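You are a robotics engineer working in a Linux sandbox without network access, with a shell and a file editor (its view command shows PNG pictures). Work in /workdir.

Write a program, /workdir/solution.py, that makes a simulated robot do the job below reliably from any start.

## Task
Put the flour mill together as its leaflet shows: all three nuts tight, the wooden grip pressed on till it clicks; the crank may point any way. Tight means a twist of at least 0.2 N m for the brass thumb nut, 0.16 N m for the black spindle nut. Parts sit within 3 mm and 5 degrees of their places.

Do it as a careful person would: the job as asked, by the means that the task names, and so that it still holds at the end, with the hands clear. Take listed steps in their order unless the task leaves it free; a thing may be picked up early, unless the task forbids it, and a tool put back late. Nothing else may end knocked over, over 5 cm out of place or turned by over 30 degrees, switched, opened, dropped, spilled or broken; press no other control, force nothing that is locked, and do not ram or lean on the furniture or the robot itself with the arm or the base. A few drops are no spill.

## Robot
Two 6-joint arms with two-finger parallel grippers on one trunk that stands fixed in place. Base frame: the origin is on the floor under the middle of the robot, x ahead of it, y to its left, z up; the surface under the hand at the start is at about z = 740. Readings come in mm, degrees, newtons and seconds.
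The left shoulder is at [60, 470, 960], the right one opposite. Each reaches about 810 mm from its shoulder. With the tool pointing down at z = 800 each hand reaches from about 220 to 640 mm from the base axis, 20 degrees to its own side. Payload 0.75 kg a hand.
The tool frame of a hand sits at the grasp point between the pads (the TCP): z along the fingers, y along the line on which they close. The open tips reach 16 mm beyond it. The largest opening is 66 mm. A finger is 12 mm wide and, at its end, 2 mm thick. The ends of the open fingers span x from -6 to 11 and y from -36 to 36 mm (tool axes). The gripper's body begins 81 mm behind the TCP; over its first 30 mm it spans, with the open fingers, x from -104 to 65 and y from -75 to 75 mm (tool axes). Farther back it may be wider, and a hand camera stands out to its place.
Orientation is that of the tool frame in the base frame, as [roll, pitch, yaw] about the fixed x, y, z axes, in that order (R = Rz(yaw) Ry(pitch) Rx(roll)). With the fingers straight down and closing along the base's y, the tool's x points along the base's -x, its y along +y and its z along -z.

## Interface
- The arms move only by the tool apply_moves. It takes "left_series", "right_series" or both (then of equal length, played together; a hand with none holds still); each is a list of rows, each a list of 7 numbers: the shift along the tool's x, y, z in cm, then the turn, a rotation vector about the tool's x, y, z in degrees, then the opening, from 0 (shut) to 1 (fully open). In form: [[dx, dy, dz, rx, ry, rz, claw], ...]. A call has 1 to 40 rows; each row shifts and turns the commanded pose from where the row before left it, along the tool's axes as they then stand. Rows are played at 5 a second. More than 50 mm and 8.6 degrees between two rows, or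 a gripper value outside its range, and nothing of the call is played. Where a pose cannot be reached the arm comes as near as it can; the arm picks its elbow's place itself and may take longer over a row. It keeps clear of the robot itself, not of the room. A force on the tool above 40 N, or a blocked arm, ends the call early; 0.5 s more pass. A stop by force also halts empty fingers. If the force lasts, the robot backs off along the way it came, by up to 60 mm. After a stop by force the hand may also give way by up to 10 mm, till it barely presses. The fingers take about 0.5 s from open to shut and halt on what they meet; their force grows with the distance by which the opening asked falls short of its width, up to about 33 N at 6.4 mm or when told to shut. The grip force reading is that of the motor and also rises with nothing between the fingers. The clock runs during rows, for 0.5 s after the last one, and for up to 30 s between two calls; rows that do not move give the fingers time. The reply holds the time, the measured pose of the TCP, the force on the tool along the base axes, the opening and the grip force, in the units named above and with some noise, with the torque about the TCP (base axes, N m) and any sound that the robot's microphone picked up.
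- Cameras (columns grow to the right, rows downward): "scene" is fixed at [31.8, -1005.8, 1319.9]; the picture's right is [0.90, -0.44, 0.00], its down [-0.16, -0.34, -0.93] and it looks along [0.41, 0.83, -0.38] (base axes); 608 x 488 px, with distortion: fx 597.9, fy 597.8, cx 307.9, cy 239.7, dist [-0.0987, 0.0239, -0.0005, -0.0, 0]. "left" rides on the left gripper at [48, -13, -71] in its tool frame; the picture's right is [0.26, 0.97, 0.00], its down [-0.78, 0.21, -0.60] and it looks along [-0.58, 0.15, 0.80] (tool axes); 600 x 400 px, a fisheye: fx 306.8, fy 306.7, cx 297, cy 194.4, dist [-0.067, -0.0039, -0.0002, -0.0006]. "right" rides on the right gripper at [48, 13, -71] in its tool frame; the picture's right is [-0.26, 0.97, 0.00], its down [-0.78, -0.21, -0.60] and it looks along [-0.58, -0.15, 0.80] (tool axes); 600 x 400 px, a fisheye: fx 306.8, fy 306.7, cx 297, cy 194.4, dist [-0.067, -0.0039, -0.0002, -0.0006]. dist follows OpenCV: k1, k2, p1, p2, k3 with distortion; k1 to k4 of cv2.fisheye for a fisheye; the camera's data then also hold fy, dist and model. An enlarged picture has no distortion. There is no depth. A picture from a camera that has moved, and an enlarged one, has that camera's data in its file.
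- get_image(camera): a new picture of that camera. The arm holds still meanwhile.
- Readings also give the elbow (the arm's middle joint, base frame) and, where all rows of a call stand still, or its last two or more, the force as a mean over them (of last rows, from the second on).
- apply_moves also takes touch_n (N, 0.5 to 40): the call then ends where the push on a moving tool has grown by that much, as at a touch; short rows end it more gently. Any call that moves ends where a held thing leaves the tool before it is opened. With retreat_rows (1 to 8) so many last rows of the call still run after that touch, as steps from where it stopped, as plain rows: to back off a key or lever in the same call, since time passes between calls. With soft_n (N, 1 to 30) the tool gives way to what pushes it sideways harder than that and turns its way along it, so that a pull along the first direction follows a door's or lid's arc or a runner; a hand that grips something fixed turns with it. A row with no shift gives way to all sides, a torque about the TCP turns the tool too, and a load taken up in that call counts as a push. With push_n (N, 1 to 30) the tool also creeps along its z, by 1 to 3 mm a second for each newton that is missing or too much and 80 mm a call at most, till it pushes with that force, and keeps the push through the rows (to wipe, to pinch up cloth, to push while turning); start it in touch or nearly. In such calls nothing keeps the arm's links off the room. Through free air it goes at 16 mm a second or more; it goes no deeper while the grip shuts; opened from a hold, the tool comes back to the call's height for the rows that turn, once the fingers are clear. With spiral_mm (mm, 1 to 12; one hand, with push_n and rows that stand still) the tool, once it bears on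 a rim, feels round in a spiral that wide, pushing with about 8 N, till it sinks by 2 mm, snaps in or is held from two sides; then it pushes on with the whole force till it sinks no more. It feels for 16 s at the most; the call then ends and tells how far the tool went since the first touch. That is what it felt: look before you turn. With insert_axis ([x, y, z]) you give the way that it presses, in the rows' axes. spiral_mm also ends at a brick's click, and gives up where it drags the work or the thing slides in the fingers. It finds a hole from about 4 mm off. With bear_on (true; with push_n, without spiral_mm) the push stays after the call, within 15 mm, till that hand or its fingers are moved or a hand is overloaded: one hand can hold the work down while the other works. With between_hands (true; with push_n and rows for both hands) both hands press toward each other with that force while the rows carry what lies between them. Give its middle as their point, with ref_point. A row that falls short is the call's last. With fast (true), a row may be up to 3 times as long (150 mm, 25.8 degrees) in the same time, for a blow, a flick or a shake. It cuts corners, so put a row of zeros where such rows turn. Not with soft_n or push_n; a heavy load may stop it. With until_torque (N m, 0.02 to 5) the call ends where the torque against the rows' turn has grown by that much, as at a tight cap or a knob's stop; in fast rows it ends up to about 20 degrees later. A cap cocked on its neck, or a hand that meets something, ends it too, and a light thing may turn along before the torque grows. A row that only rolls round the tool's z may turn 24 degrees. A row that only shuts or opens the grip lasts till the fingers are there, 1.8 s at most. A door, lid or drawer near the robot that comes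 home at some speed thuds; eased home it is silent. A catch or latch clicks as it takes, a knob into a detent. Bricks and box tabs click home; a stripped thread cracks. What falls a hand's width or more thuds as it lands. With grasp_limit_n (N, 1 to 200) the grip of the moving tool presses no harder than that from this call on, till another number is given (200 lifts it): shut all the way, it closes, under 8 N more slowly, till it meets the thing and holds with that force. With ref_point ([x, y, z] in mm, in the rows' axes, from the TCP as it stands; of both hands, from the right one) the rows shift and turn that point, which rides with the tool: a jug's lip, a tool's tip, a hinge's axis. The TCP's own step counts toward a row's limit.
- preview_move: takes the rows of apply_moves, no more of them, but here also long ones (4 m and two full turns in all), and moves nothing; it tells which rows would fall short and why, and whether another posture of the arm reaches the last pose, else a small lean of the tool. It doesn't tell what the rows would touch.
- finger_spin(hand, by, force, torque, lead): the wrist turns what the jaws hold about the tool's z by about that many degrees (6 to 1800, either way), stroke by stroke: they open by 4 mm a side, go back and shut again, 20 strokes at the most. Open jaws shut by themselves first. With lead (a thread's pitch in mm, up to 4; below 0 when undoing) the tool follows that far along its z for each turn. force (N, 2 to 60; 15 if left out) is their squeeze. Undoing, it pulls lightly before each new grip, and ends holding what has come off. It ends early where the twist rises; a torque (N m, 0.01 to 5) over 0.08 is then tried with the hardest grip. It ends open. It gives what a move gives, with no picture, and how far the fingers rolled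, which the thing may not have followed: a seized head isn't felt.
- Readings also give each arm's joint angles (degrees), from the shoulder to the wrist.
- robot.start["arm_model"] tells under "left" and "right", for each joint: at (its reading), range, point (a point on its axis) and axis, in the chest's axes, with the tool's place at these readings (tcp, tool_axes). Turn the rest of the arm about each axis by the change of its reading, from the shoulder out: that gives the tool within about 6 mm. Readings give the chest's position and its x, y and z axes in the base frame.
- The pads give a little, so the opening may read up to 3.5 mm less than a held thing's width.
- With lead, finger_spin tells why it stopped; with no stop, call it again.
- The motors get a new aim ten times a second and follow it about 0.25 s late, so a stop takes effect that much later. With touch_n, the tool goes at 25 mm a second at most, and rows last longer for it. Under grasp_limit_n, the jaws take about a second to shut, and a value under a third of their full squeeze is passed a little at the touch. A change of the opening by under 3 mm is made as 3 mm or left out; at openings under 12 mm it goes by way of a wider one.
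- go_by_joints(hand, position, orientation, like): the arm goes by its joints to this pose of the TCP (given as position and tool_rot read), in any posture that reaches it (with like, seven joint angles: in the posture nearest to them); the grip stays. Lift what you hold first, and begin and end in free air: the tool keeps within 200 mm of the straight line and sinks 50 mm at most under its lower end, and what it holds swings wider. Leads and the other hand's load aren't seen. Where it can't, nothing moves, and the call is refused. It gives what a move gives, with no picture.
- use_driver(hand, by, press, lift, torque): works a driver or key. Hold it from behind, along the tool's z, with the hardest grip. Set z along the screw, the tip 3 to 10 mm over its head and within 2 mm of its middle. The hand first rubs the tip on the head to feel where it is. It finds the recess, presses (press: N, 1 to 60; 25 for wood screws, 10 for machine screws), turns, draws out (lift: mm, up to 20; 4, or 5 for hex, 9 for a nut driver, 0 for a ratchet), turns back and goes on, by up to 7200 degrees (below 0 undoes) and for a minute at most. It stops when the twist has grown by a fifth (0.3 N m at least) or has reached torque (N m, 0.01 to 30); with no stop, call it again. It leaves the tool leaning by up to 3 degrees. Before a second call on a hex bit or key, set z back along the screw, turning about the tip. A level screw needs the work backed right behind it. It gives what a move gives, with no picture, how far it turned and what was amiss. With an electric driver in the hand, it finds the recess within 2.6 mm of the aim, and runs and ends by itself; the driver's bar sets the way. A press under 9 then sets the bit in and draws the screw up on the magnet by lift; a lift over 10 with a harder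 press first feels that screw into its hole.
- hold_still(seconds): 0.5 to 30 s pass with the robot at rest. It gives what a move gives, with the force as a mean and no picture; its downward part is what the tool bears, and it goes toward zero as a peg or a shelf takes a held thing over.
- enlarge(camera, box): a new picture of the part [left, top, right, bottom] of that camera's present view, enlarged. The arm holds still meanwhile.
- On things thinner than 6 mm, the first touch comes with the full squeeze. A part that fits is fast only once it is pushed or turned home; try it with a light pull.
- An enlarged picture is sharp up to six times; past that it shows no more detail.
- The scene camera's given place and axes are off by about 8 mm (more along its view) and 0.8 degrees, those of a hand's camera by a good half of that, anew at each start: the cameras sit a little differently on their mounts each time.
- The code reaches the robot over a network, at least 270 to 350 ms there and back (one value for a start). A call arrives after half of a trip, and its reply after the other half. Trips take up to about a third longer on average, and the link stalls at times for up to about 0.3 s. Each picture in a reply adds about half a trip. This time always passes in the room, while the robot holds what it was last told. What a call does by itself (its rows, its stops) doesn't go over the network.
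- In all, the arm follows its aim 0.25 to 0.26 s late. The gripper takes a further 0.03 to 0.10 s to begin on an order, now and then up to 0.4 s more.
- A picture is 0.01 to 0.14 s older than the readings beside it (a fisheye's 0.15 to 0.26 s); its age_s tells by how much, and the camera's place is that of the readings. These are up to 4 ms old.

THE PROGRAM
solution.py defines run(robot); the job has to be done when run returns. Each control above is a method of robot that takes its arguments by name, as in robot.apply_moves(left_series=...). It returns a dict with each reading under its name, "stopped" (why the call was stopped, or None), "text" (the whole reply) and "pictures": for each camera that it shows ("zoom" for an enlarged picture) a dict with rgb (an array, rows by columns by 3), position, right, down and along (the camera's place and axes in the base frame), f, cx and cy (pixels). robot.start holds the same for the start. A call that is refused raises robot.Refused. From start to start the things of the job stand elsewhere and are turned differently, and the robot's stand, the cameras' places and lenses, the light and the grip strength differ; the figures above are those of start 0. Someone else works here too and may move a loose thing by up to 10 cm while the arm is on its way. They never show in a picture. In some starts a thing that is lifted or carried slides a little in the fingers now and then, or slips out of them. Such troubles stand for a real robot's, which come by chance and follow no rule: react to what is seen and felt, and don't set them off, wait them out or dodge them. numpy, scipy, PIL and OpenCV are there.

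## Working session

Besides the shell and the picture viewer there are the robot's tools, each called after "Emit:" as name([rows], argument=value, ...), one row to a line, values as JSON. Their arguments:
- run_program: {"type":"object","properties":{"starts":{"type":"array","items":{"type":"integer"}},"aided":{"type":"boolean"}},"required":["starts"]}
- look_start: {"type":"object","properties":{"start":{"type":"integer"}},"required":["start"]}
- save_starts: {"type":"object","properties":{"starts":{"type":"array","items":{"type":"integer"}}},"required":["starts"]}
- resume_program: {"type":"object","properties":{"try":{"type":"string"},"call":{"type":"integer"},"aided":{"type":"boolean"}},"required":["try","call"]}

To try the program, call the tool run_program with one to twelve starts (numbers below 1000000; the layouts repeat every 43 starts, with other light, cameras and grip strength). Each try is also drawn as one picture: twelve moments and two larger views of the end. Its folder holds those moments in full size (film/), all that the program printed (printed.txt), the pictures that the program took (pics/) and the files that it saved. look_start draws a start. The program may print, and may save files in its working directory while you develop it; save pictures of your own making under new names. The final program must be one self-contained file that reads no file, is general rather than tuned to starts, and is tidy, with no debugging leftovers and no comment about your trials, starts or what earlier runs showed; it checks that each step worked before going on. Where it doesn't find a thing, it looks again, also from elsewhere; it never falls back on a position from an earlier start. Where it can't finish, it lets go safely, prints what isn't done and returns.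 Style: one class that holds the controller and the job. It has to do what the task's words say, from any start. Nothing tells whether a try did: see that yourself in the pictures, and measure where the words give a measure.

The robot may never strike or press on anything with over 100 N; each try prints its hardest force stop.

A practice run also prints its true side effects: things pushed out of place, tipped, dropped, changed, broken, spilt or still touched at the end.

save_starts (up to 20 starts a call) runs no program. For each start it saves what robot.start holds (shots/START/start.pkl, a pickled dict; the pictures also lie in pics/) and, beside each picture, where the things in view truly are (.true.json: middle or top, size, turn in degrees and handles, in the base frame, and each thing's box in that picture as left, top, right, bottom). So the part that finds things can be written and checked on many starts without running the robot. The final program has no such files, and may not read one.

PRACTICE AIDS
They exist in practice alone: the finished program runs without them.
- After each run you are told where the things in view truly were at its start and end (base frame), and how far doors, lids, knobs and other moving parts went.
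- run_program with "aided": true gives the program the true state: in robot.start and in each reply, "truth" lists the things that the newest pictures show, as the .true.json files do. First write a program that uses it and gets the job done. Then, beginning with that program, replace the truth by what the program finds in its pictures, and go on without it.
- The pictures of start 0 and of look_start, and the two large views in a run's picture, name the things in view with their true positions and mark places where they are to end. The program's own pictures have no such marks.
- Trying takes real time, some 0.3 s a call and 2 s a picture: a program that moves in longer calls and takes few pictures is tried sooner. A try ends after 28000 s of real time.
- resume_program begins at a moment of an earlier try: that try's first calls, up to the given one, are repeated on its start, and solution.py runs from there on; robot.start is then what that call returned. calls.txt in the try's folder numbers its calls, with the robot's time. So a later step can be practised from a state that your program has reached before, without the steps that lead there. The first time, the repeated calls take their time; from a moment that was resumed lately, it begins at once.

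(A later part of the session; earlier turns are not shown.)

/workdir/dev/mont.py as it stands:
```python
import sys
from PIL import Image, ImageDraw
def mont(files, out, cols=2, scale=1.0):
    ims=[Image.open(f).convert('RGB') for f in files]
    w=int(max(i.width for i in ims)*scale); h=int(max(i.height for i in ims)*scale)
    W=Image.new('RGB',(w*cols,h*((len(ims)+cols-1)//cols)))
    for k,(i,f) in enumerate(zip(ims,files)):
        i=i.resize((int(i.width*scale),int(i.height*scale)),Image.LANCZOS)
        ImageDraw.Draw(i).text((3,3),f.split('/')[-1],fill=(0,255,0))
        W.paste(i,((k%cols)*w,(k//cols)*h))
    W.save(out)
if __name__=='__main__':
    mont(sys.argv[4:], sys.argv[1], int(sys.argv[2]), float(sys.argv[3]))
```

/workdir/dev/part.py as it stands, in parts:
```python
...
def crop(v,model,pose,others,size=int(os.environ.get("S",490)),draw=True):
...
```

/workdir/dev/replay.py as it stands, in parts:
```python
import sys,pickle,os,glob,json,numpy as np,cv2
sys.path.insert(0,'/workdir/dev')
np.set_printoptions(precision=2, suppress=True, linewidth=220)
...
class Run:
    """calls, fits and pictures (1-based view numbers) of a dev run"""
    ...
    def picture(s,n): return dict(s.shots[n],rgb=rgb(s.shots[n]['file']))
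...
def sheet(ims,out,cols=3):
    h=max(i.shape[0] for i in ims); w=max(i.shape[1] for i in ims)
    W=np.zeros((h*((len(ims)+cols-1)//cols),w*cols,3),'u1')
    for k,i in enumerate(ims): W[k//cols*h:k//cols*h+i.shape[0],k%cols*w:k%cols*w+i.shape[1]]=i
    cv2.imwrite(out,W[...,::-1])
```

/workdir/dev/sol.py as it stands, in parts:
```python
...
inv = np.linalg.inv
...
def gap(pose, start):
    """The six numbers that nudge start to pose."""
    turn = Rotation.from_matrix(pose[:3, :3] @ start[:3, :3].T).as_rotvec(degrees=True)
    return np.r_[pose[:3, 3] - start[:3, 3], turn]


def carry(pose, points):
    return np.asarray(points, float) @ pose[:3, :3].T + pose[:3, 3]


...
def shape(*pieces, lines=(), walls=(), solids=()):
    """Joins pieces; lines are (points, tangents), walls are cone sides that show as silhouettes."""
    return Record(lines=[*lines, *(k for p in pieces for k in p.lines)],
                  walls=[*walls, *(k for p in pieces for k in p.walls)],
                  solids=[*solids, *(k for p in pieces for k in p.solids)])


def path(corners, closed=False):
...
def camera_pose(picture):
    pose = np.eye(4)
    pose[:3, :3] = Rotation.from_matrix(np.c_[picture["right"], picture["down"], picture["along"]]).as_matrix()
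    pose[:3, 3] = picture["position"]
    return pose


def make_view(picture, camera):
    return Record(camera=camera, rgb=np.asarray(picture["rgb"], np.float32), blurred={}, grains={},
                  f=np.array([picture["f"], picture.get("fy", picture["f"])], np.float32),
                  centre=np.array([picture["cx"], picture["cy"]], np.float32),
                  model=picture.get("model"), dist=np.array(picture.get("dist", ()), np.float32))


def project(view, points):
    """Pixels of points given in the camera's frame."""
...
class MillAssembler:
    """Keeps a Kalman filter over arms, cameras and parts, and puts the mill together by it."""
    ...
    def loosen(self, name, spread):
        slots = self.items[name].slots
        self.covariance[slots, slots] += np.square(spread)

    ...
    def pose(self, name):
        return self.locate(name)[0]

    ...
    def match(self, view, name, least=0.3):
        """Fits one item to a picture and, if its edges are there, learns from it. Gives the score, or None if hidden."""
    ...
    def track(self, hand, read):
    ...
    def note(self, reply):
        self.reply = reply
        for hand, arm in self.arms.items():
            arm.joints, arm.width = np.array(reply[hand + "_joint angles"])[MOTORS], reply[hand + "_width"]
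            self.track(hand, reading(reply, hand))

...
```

```bash
cd /workdir && cat runs/015_start1/log.txt | cut -c1-220; python3 dev/mont.py /tmp/a.png 3 0.8 runs/015_start1/v00[3-8].jpg
```

```text
   #1 apply_moves None left joints allow a turn about the tool's z of: [190.0, -150.0] | right joints allow a turn about the tool's z of: [150.0, -190.0]
   v001 left  left fingers  ok  0.93 n 238 u2.7 [ 2.8  0.5 -1.4 -0.9  0.3 -0.4] 0.1s
   v002 right right fingers ok  0.95 n 230 u1.9 [-4.9 -2.1 -3.4  0.  -0.5 -0.1] 0.1s
   #4 apply_moves None left joints allow a turn about the tool's z of: [230.0, -120.0] | right joints allow a turn about the tool's z of: [140.0, -200.0]
   #5 apply_moves None right joints allow a turn about the tool's z of: [140.0, -200.0]
   v003 left  right fingers REJ 0.95 n  35 u1.8 [ 6.3 15.6 -3.5 -0.2  2.5  6.3] 0.1s
   #7 apply_moves None right joints allow a turn about the tool's z of: [180.0, -160.0]
   v004 left  right fingers REJ 0.68 n 125 u3.8 [ 4.  13.4  9.6 -1.1  5.6 12.2] 0.1s
   #9 apply_moves None right joints allow a turn about the tool's z of: [230.0, -110.0]
   v005 left  right fingers REJ 0.84 n 110 u2.0 [21.5 -8.1 -3.7 -0.8  1.5 -1.2] 0.1s
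   #11 apply_moves None right joints allow a turn about the tool's z of: [270.0, -70.0]
   v006 left  right fingers REJ 0.97 n 116 u2.0 [12.3 10.7 -3.9 -1.3  4.7  6.9] 0.1s
   #13 apply_moves None right joints allow a turn about the tool's z of: [90.0, -250.0]
   v007 left  right fingers REJ 0.72 n 137 u4.3 [-7.6 38.7 13.1  1.3  8.5 -2. ] 0.1s
   #15 apply_moves None right joints allow a turn about the tool's z of: [50.0, -290.0]
   v008 left  right fingers REJ 0.97 n 118 u2.3 [ 9.5 14.3 -3.7  0.8  5.9  5.3] 0.1s
   #17 apply_moves None right hand out of reach, approached as far as the arm can: row 27 (row 27: joint 4, 6 at its end (1 is at the shoulder); short by 5.0 mm and 4.0 degrees) | right joints allow a turn about the tool
   v009 left  right fingers REJ 0.64 n 134 u1.7 [14.   0.8  0.3 -3.6  0.3  1.8] 0.1s
left flaws [0. 0. 0. 0. 0. 0. 0. 0. 0. 0. 0. 0. 0. 0. 0. 0. 0. 0. 0.] mount [ 2.98 -2.34 -0.6  -0.81 -0.12 -0.54]
right flaws [0. 0. 0. 0. 0. 0. 0. 0. 0. 0. 0. 0. 0. 0. 0. 0. 0. 0. 0.] mount [-4.81  1.08 -4.78 -0.01  0.42 -0.12]
cpu 1.481703891
```

View /tmp/a.png

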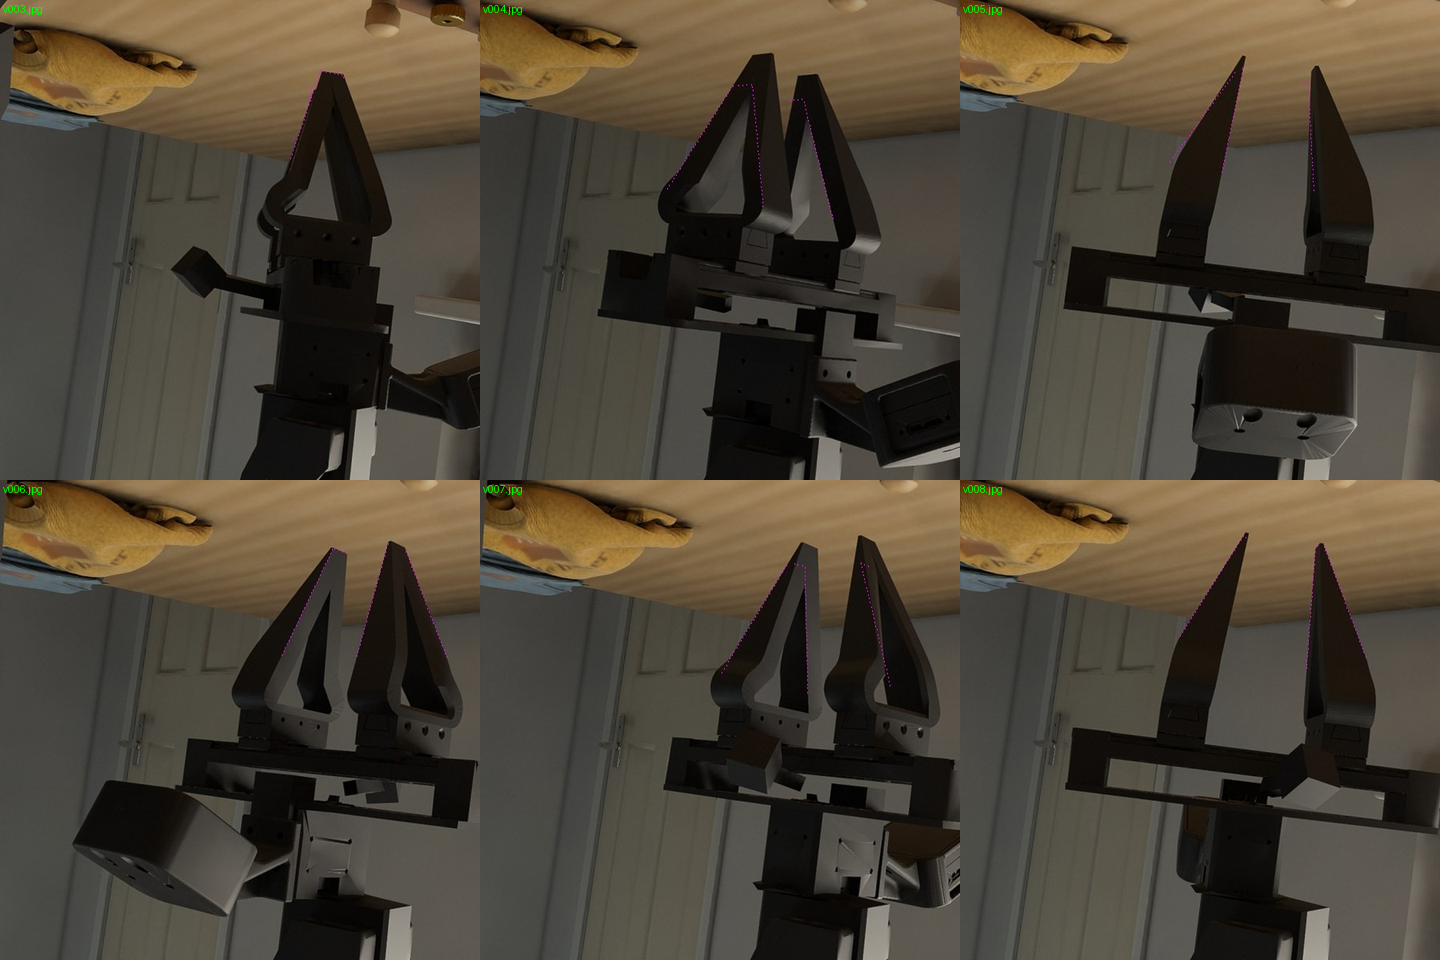

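```bash
cd /workdir && cat > /tmp/g.py <<'E'
import sys; sys.path.insert(0,'/workdir/dev')
from replay import *; from sol import *
R=Run('015_start1'); s=MillAssembler(R)
def V(n):
    p=R.picture(n); k=p['call']
    while R.calls[k][0]!='apply_moves': k-=1
    s.note(R.calls[k][2]); h=p['camera']; s.track(h,camera_pose(p)@inv(s.arms[h].mount)); return make_view(p,h+' camera')
for n,h in((1,'left'),(2,'right'),(6,'right'),(8,'right'),(3,'right'),(5,'right'),(4,'right'),(7,'right')): print(n,s.match(V(n),h+' fingers',.8))
ims=[]
for n,ax,off in((3,0,15),(8,1,0),(5,1,-15)):
    v=V(n); s.match(v,'right fingers',.8); T=inv(s.pose(v.camera))@s.pose('right'); print(inv(T)[:3,3],s.arms['right'].width)
    k=3; a,z=np.meshgrid(np.arange(-110,90,1/k),np.arange(-200,25,1/k)); P=np.zeros(a.shape+(3,)); P[...,ax]=a; P[...,1-ax]=off*np.sign(inv(T)[1-ax,3]) if ax==0 else off; P[...,2]=z
    im=(255*(cv2.remap(v.rgb,project(v,carry(T,P)).astype('f4'),None,cv2.INTER_LINEAR)/255)**.5).astype('u1')
    for g in range(-100,90,20): im[::3,(g+110)*k]=(0,255,0); cv2.putText(im,str(g),((g+110)*k-12,670),0,.4,(255,255,0))
    for g in range(-200,25,20): im[(g+200)*k,::3]=(0,255,0); cv2.putText(im,str(g),(0,(g+200)*k),0,.4,(255,255,0))
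    ims.append(im)
sheet(ims,'/tmp/a.png',3)
E
python3 /tmp/g.py; python3 dev/mont.py /tmp/b.png 5 0.55 $(for i in $(seq 0 19); do echo shots/$i/pics/000_scene.png; done)
```

```text
1 0.93045455
2 0.95223063
6 0.96998847
8 0.98581946
3 0.8871049
5 0.852557
4 0.93102443
7 0.87464726
[ 39.94 384.62 -84.44] 29.9
[386.7  -44.11 -79.86] 29.9
[-387.31   43.9   -81.93] 29.9
```

View /tmp/a.png

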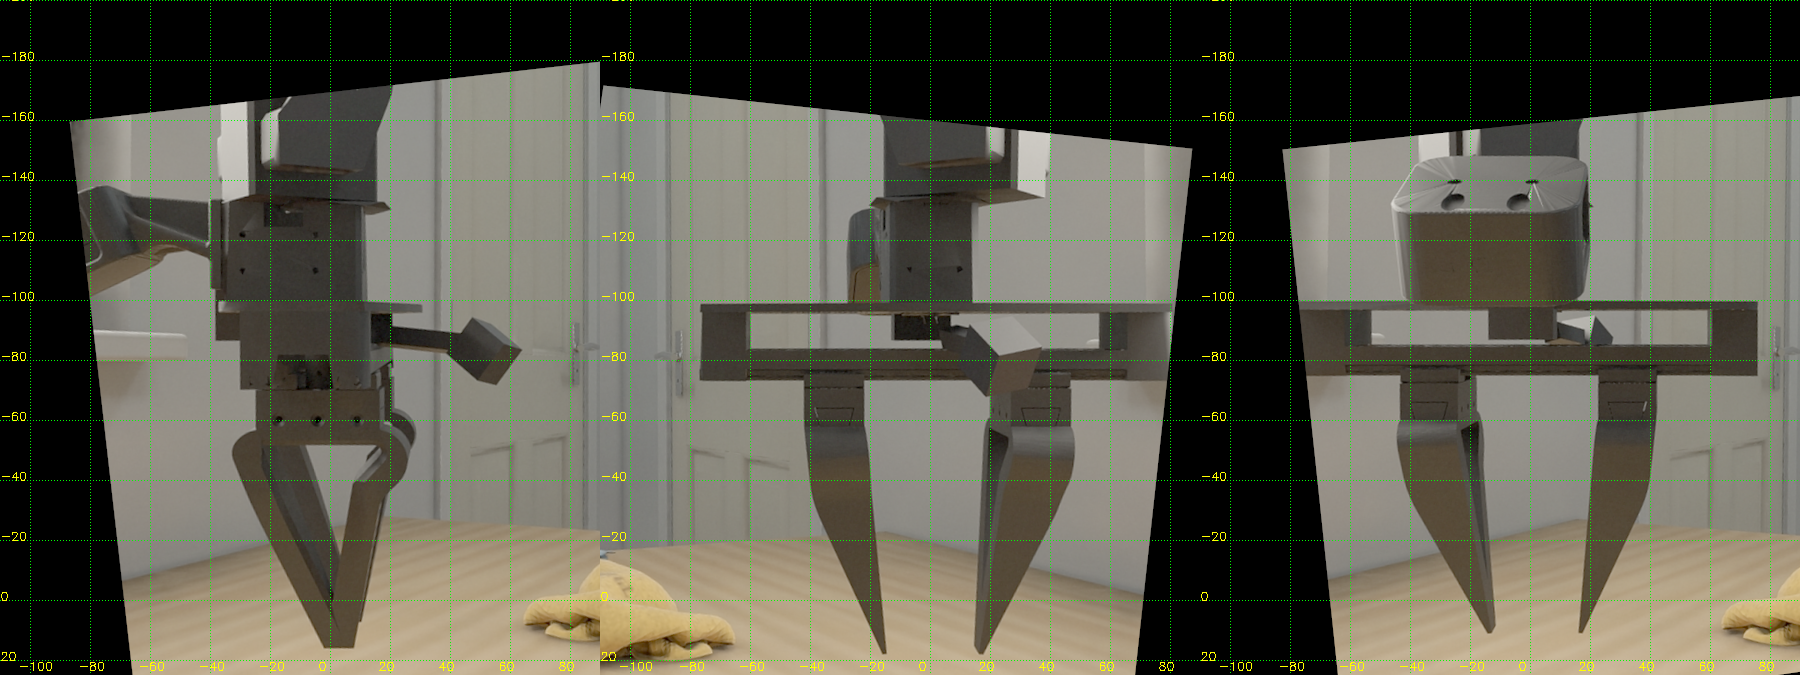

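View /tmp/b.png

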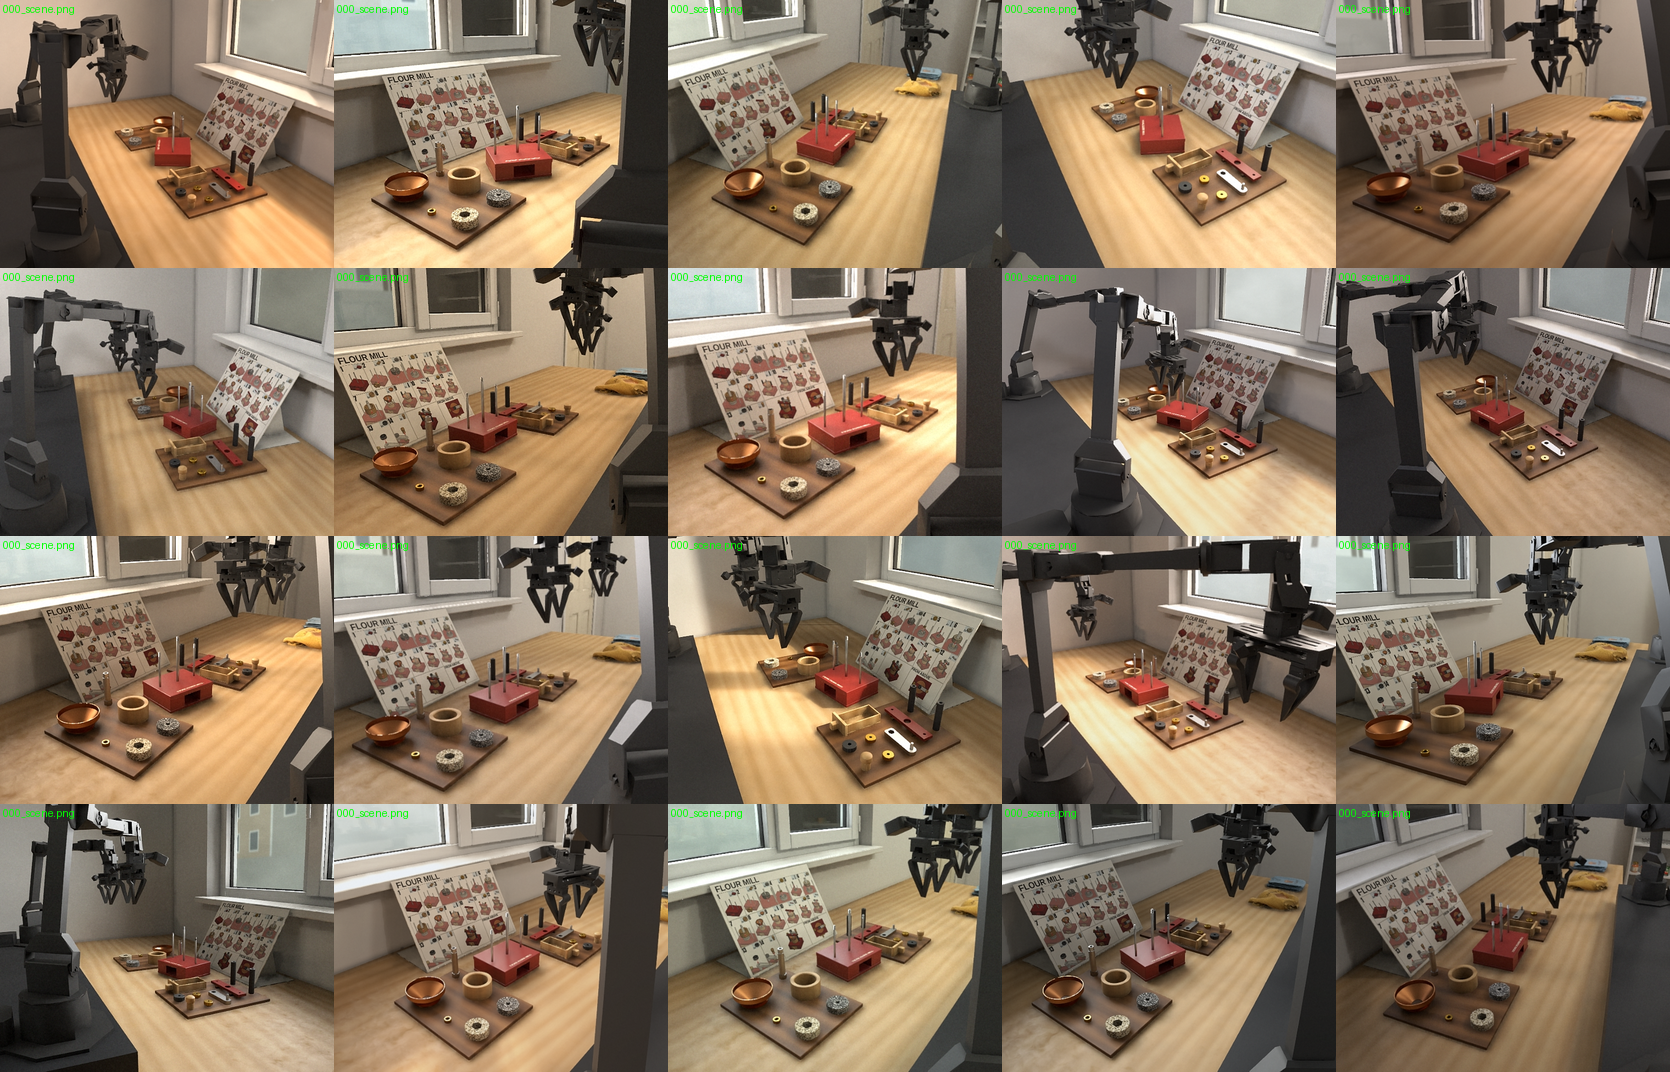

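```bash
cd /workdir
cat > /tmp/g2.py <<'E'
import sys; sys.path.insert(0,'/workdir/dev')
from replay import *; from sol import *; import sol
from scipy.optimize import least_squares
R=Run('015_start1'); s=MillAssembler(R)
def V(n):
    p=R.picture(n); k=p['call']
    while R.calls[k][0]!='apply_moves': k-=1
    s.note(R.calls[k][2]); h=p['camera']; s.track(h,camera_pose(p)@inv(s.arms[h].mount)); return make_view(p,h+' camera')
def only(width):
    f=fingers0(width); return shape(lines=[l for k,l in enumerate(f.lines) if k%3!=1],solids=f.solids)
fingers0=sol.fingers
for n,h in((1,'left'),(2,'right')): s.match(V(n),h+' fingers',.8)
s.loosen('right fingers',[3,3,0,1,1,0]); sol.fingers=only
for n in (6,8,3,7,4,5,6,8,3,7,4,5): print(n,s.match(V(n),'right fingers',.8),gap(s.items['right fingers'].pose,np.eye(4)))
ims=[]
sol.fingers=fingers0
for n in (3,4,6,7):
    v=V(n); sol.fingers=only; s.match(v,'right fingers',.8); T=inv(s.pose(v.camera))@s.pose('right fingers')
    from part import crop
    ims.append(crop(v,shape(lines=fingers0(30).lines),T,[],400))
sheet(ims,'/tmp/a.png',4)
E
python3 /tmp/g2.py
```

```text
6 0.9809515 [ 0.22 -0.33  0.01 -0.25 -0.19  0.01]
8 0.9612277 [ 1.22  0.17  0.01 -0.14  0.39  0.01]
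3 0.8960072 [ 0.42  0.14  0.01 -0.08 -0.4  -0.  ]
7 0.9046181 [ 0.57 -0.01  0.01 -0.07 -0.36 -0.  ]
4 0.88969344 [ 0.58  0.04  0.01  0.02 -0.37 -0.  ]
5 0.8908052 [ 0.43  0.09  0.01  0.13 -0.23 -0.01]
6 0.8517623 [ 0.29  0.1   0.01  0.1  -0.33 -0.  ]
8 0.98028827 [ 0.23  0.13  0.01  0.1  -0.38 -0.  ]
3 0.8980933 [ 0.25  0.16  0.01  0.11 -0.39 -0.  ]
7 0.9040716 [ 0.29  0.14  0.01  0.1  -0.38 -0.  ]
4 0.8878124 [ 0.27  0.14  0.01  0.11 -0.37 -0.  ]
5 0.8887384 [ 0.25  0.14  0.01  0.15 -0.31 -0.01]
```

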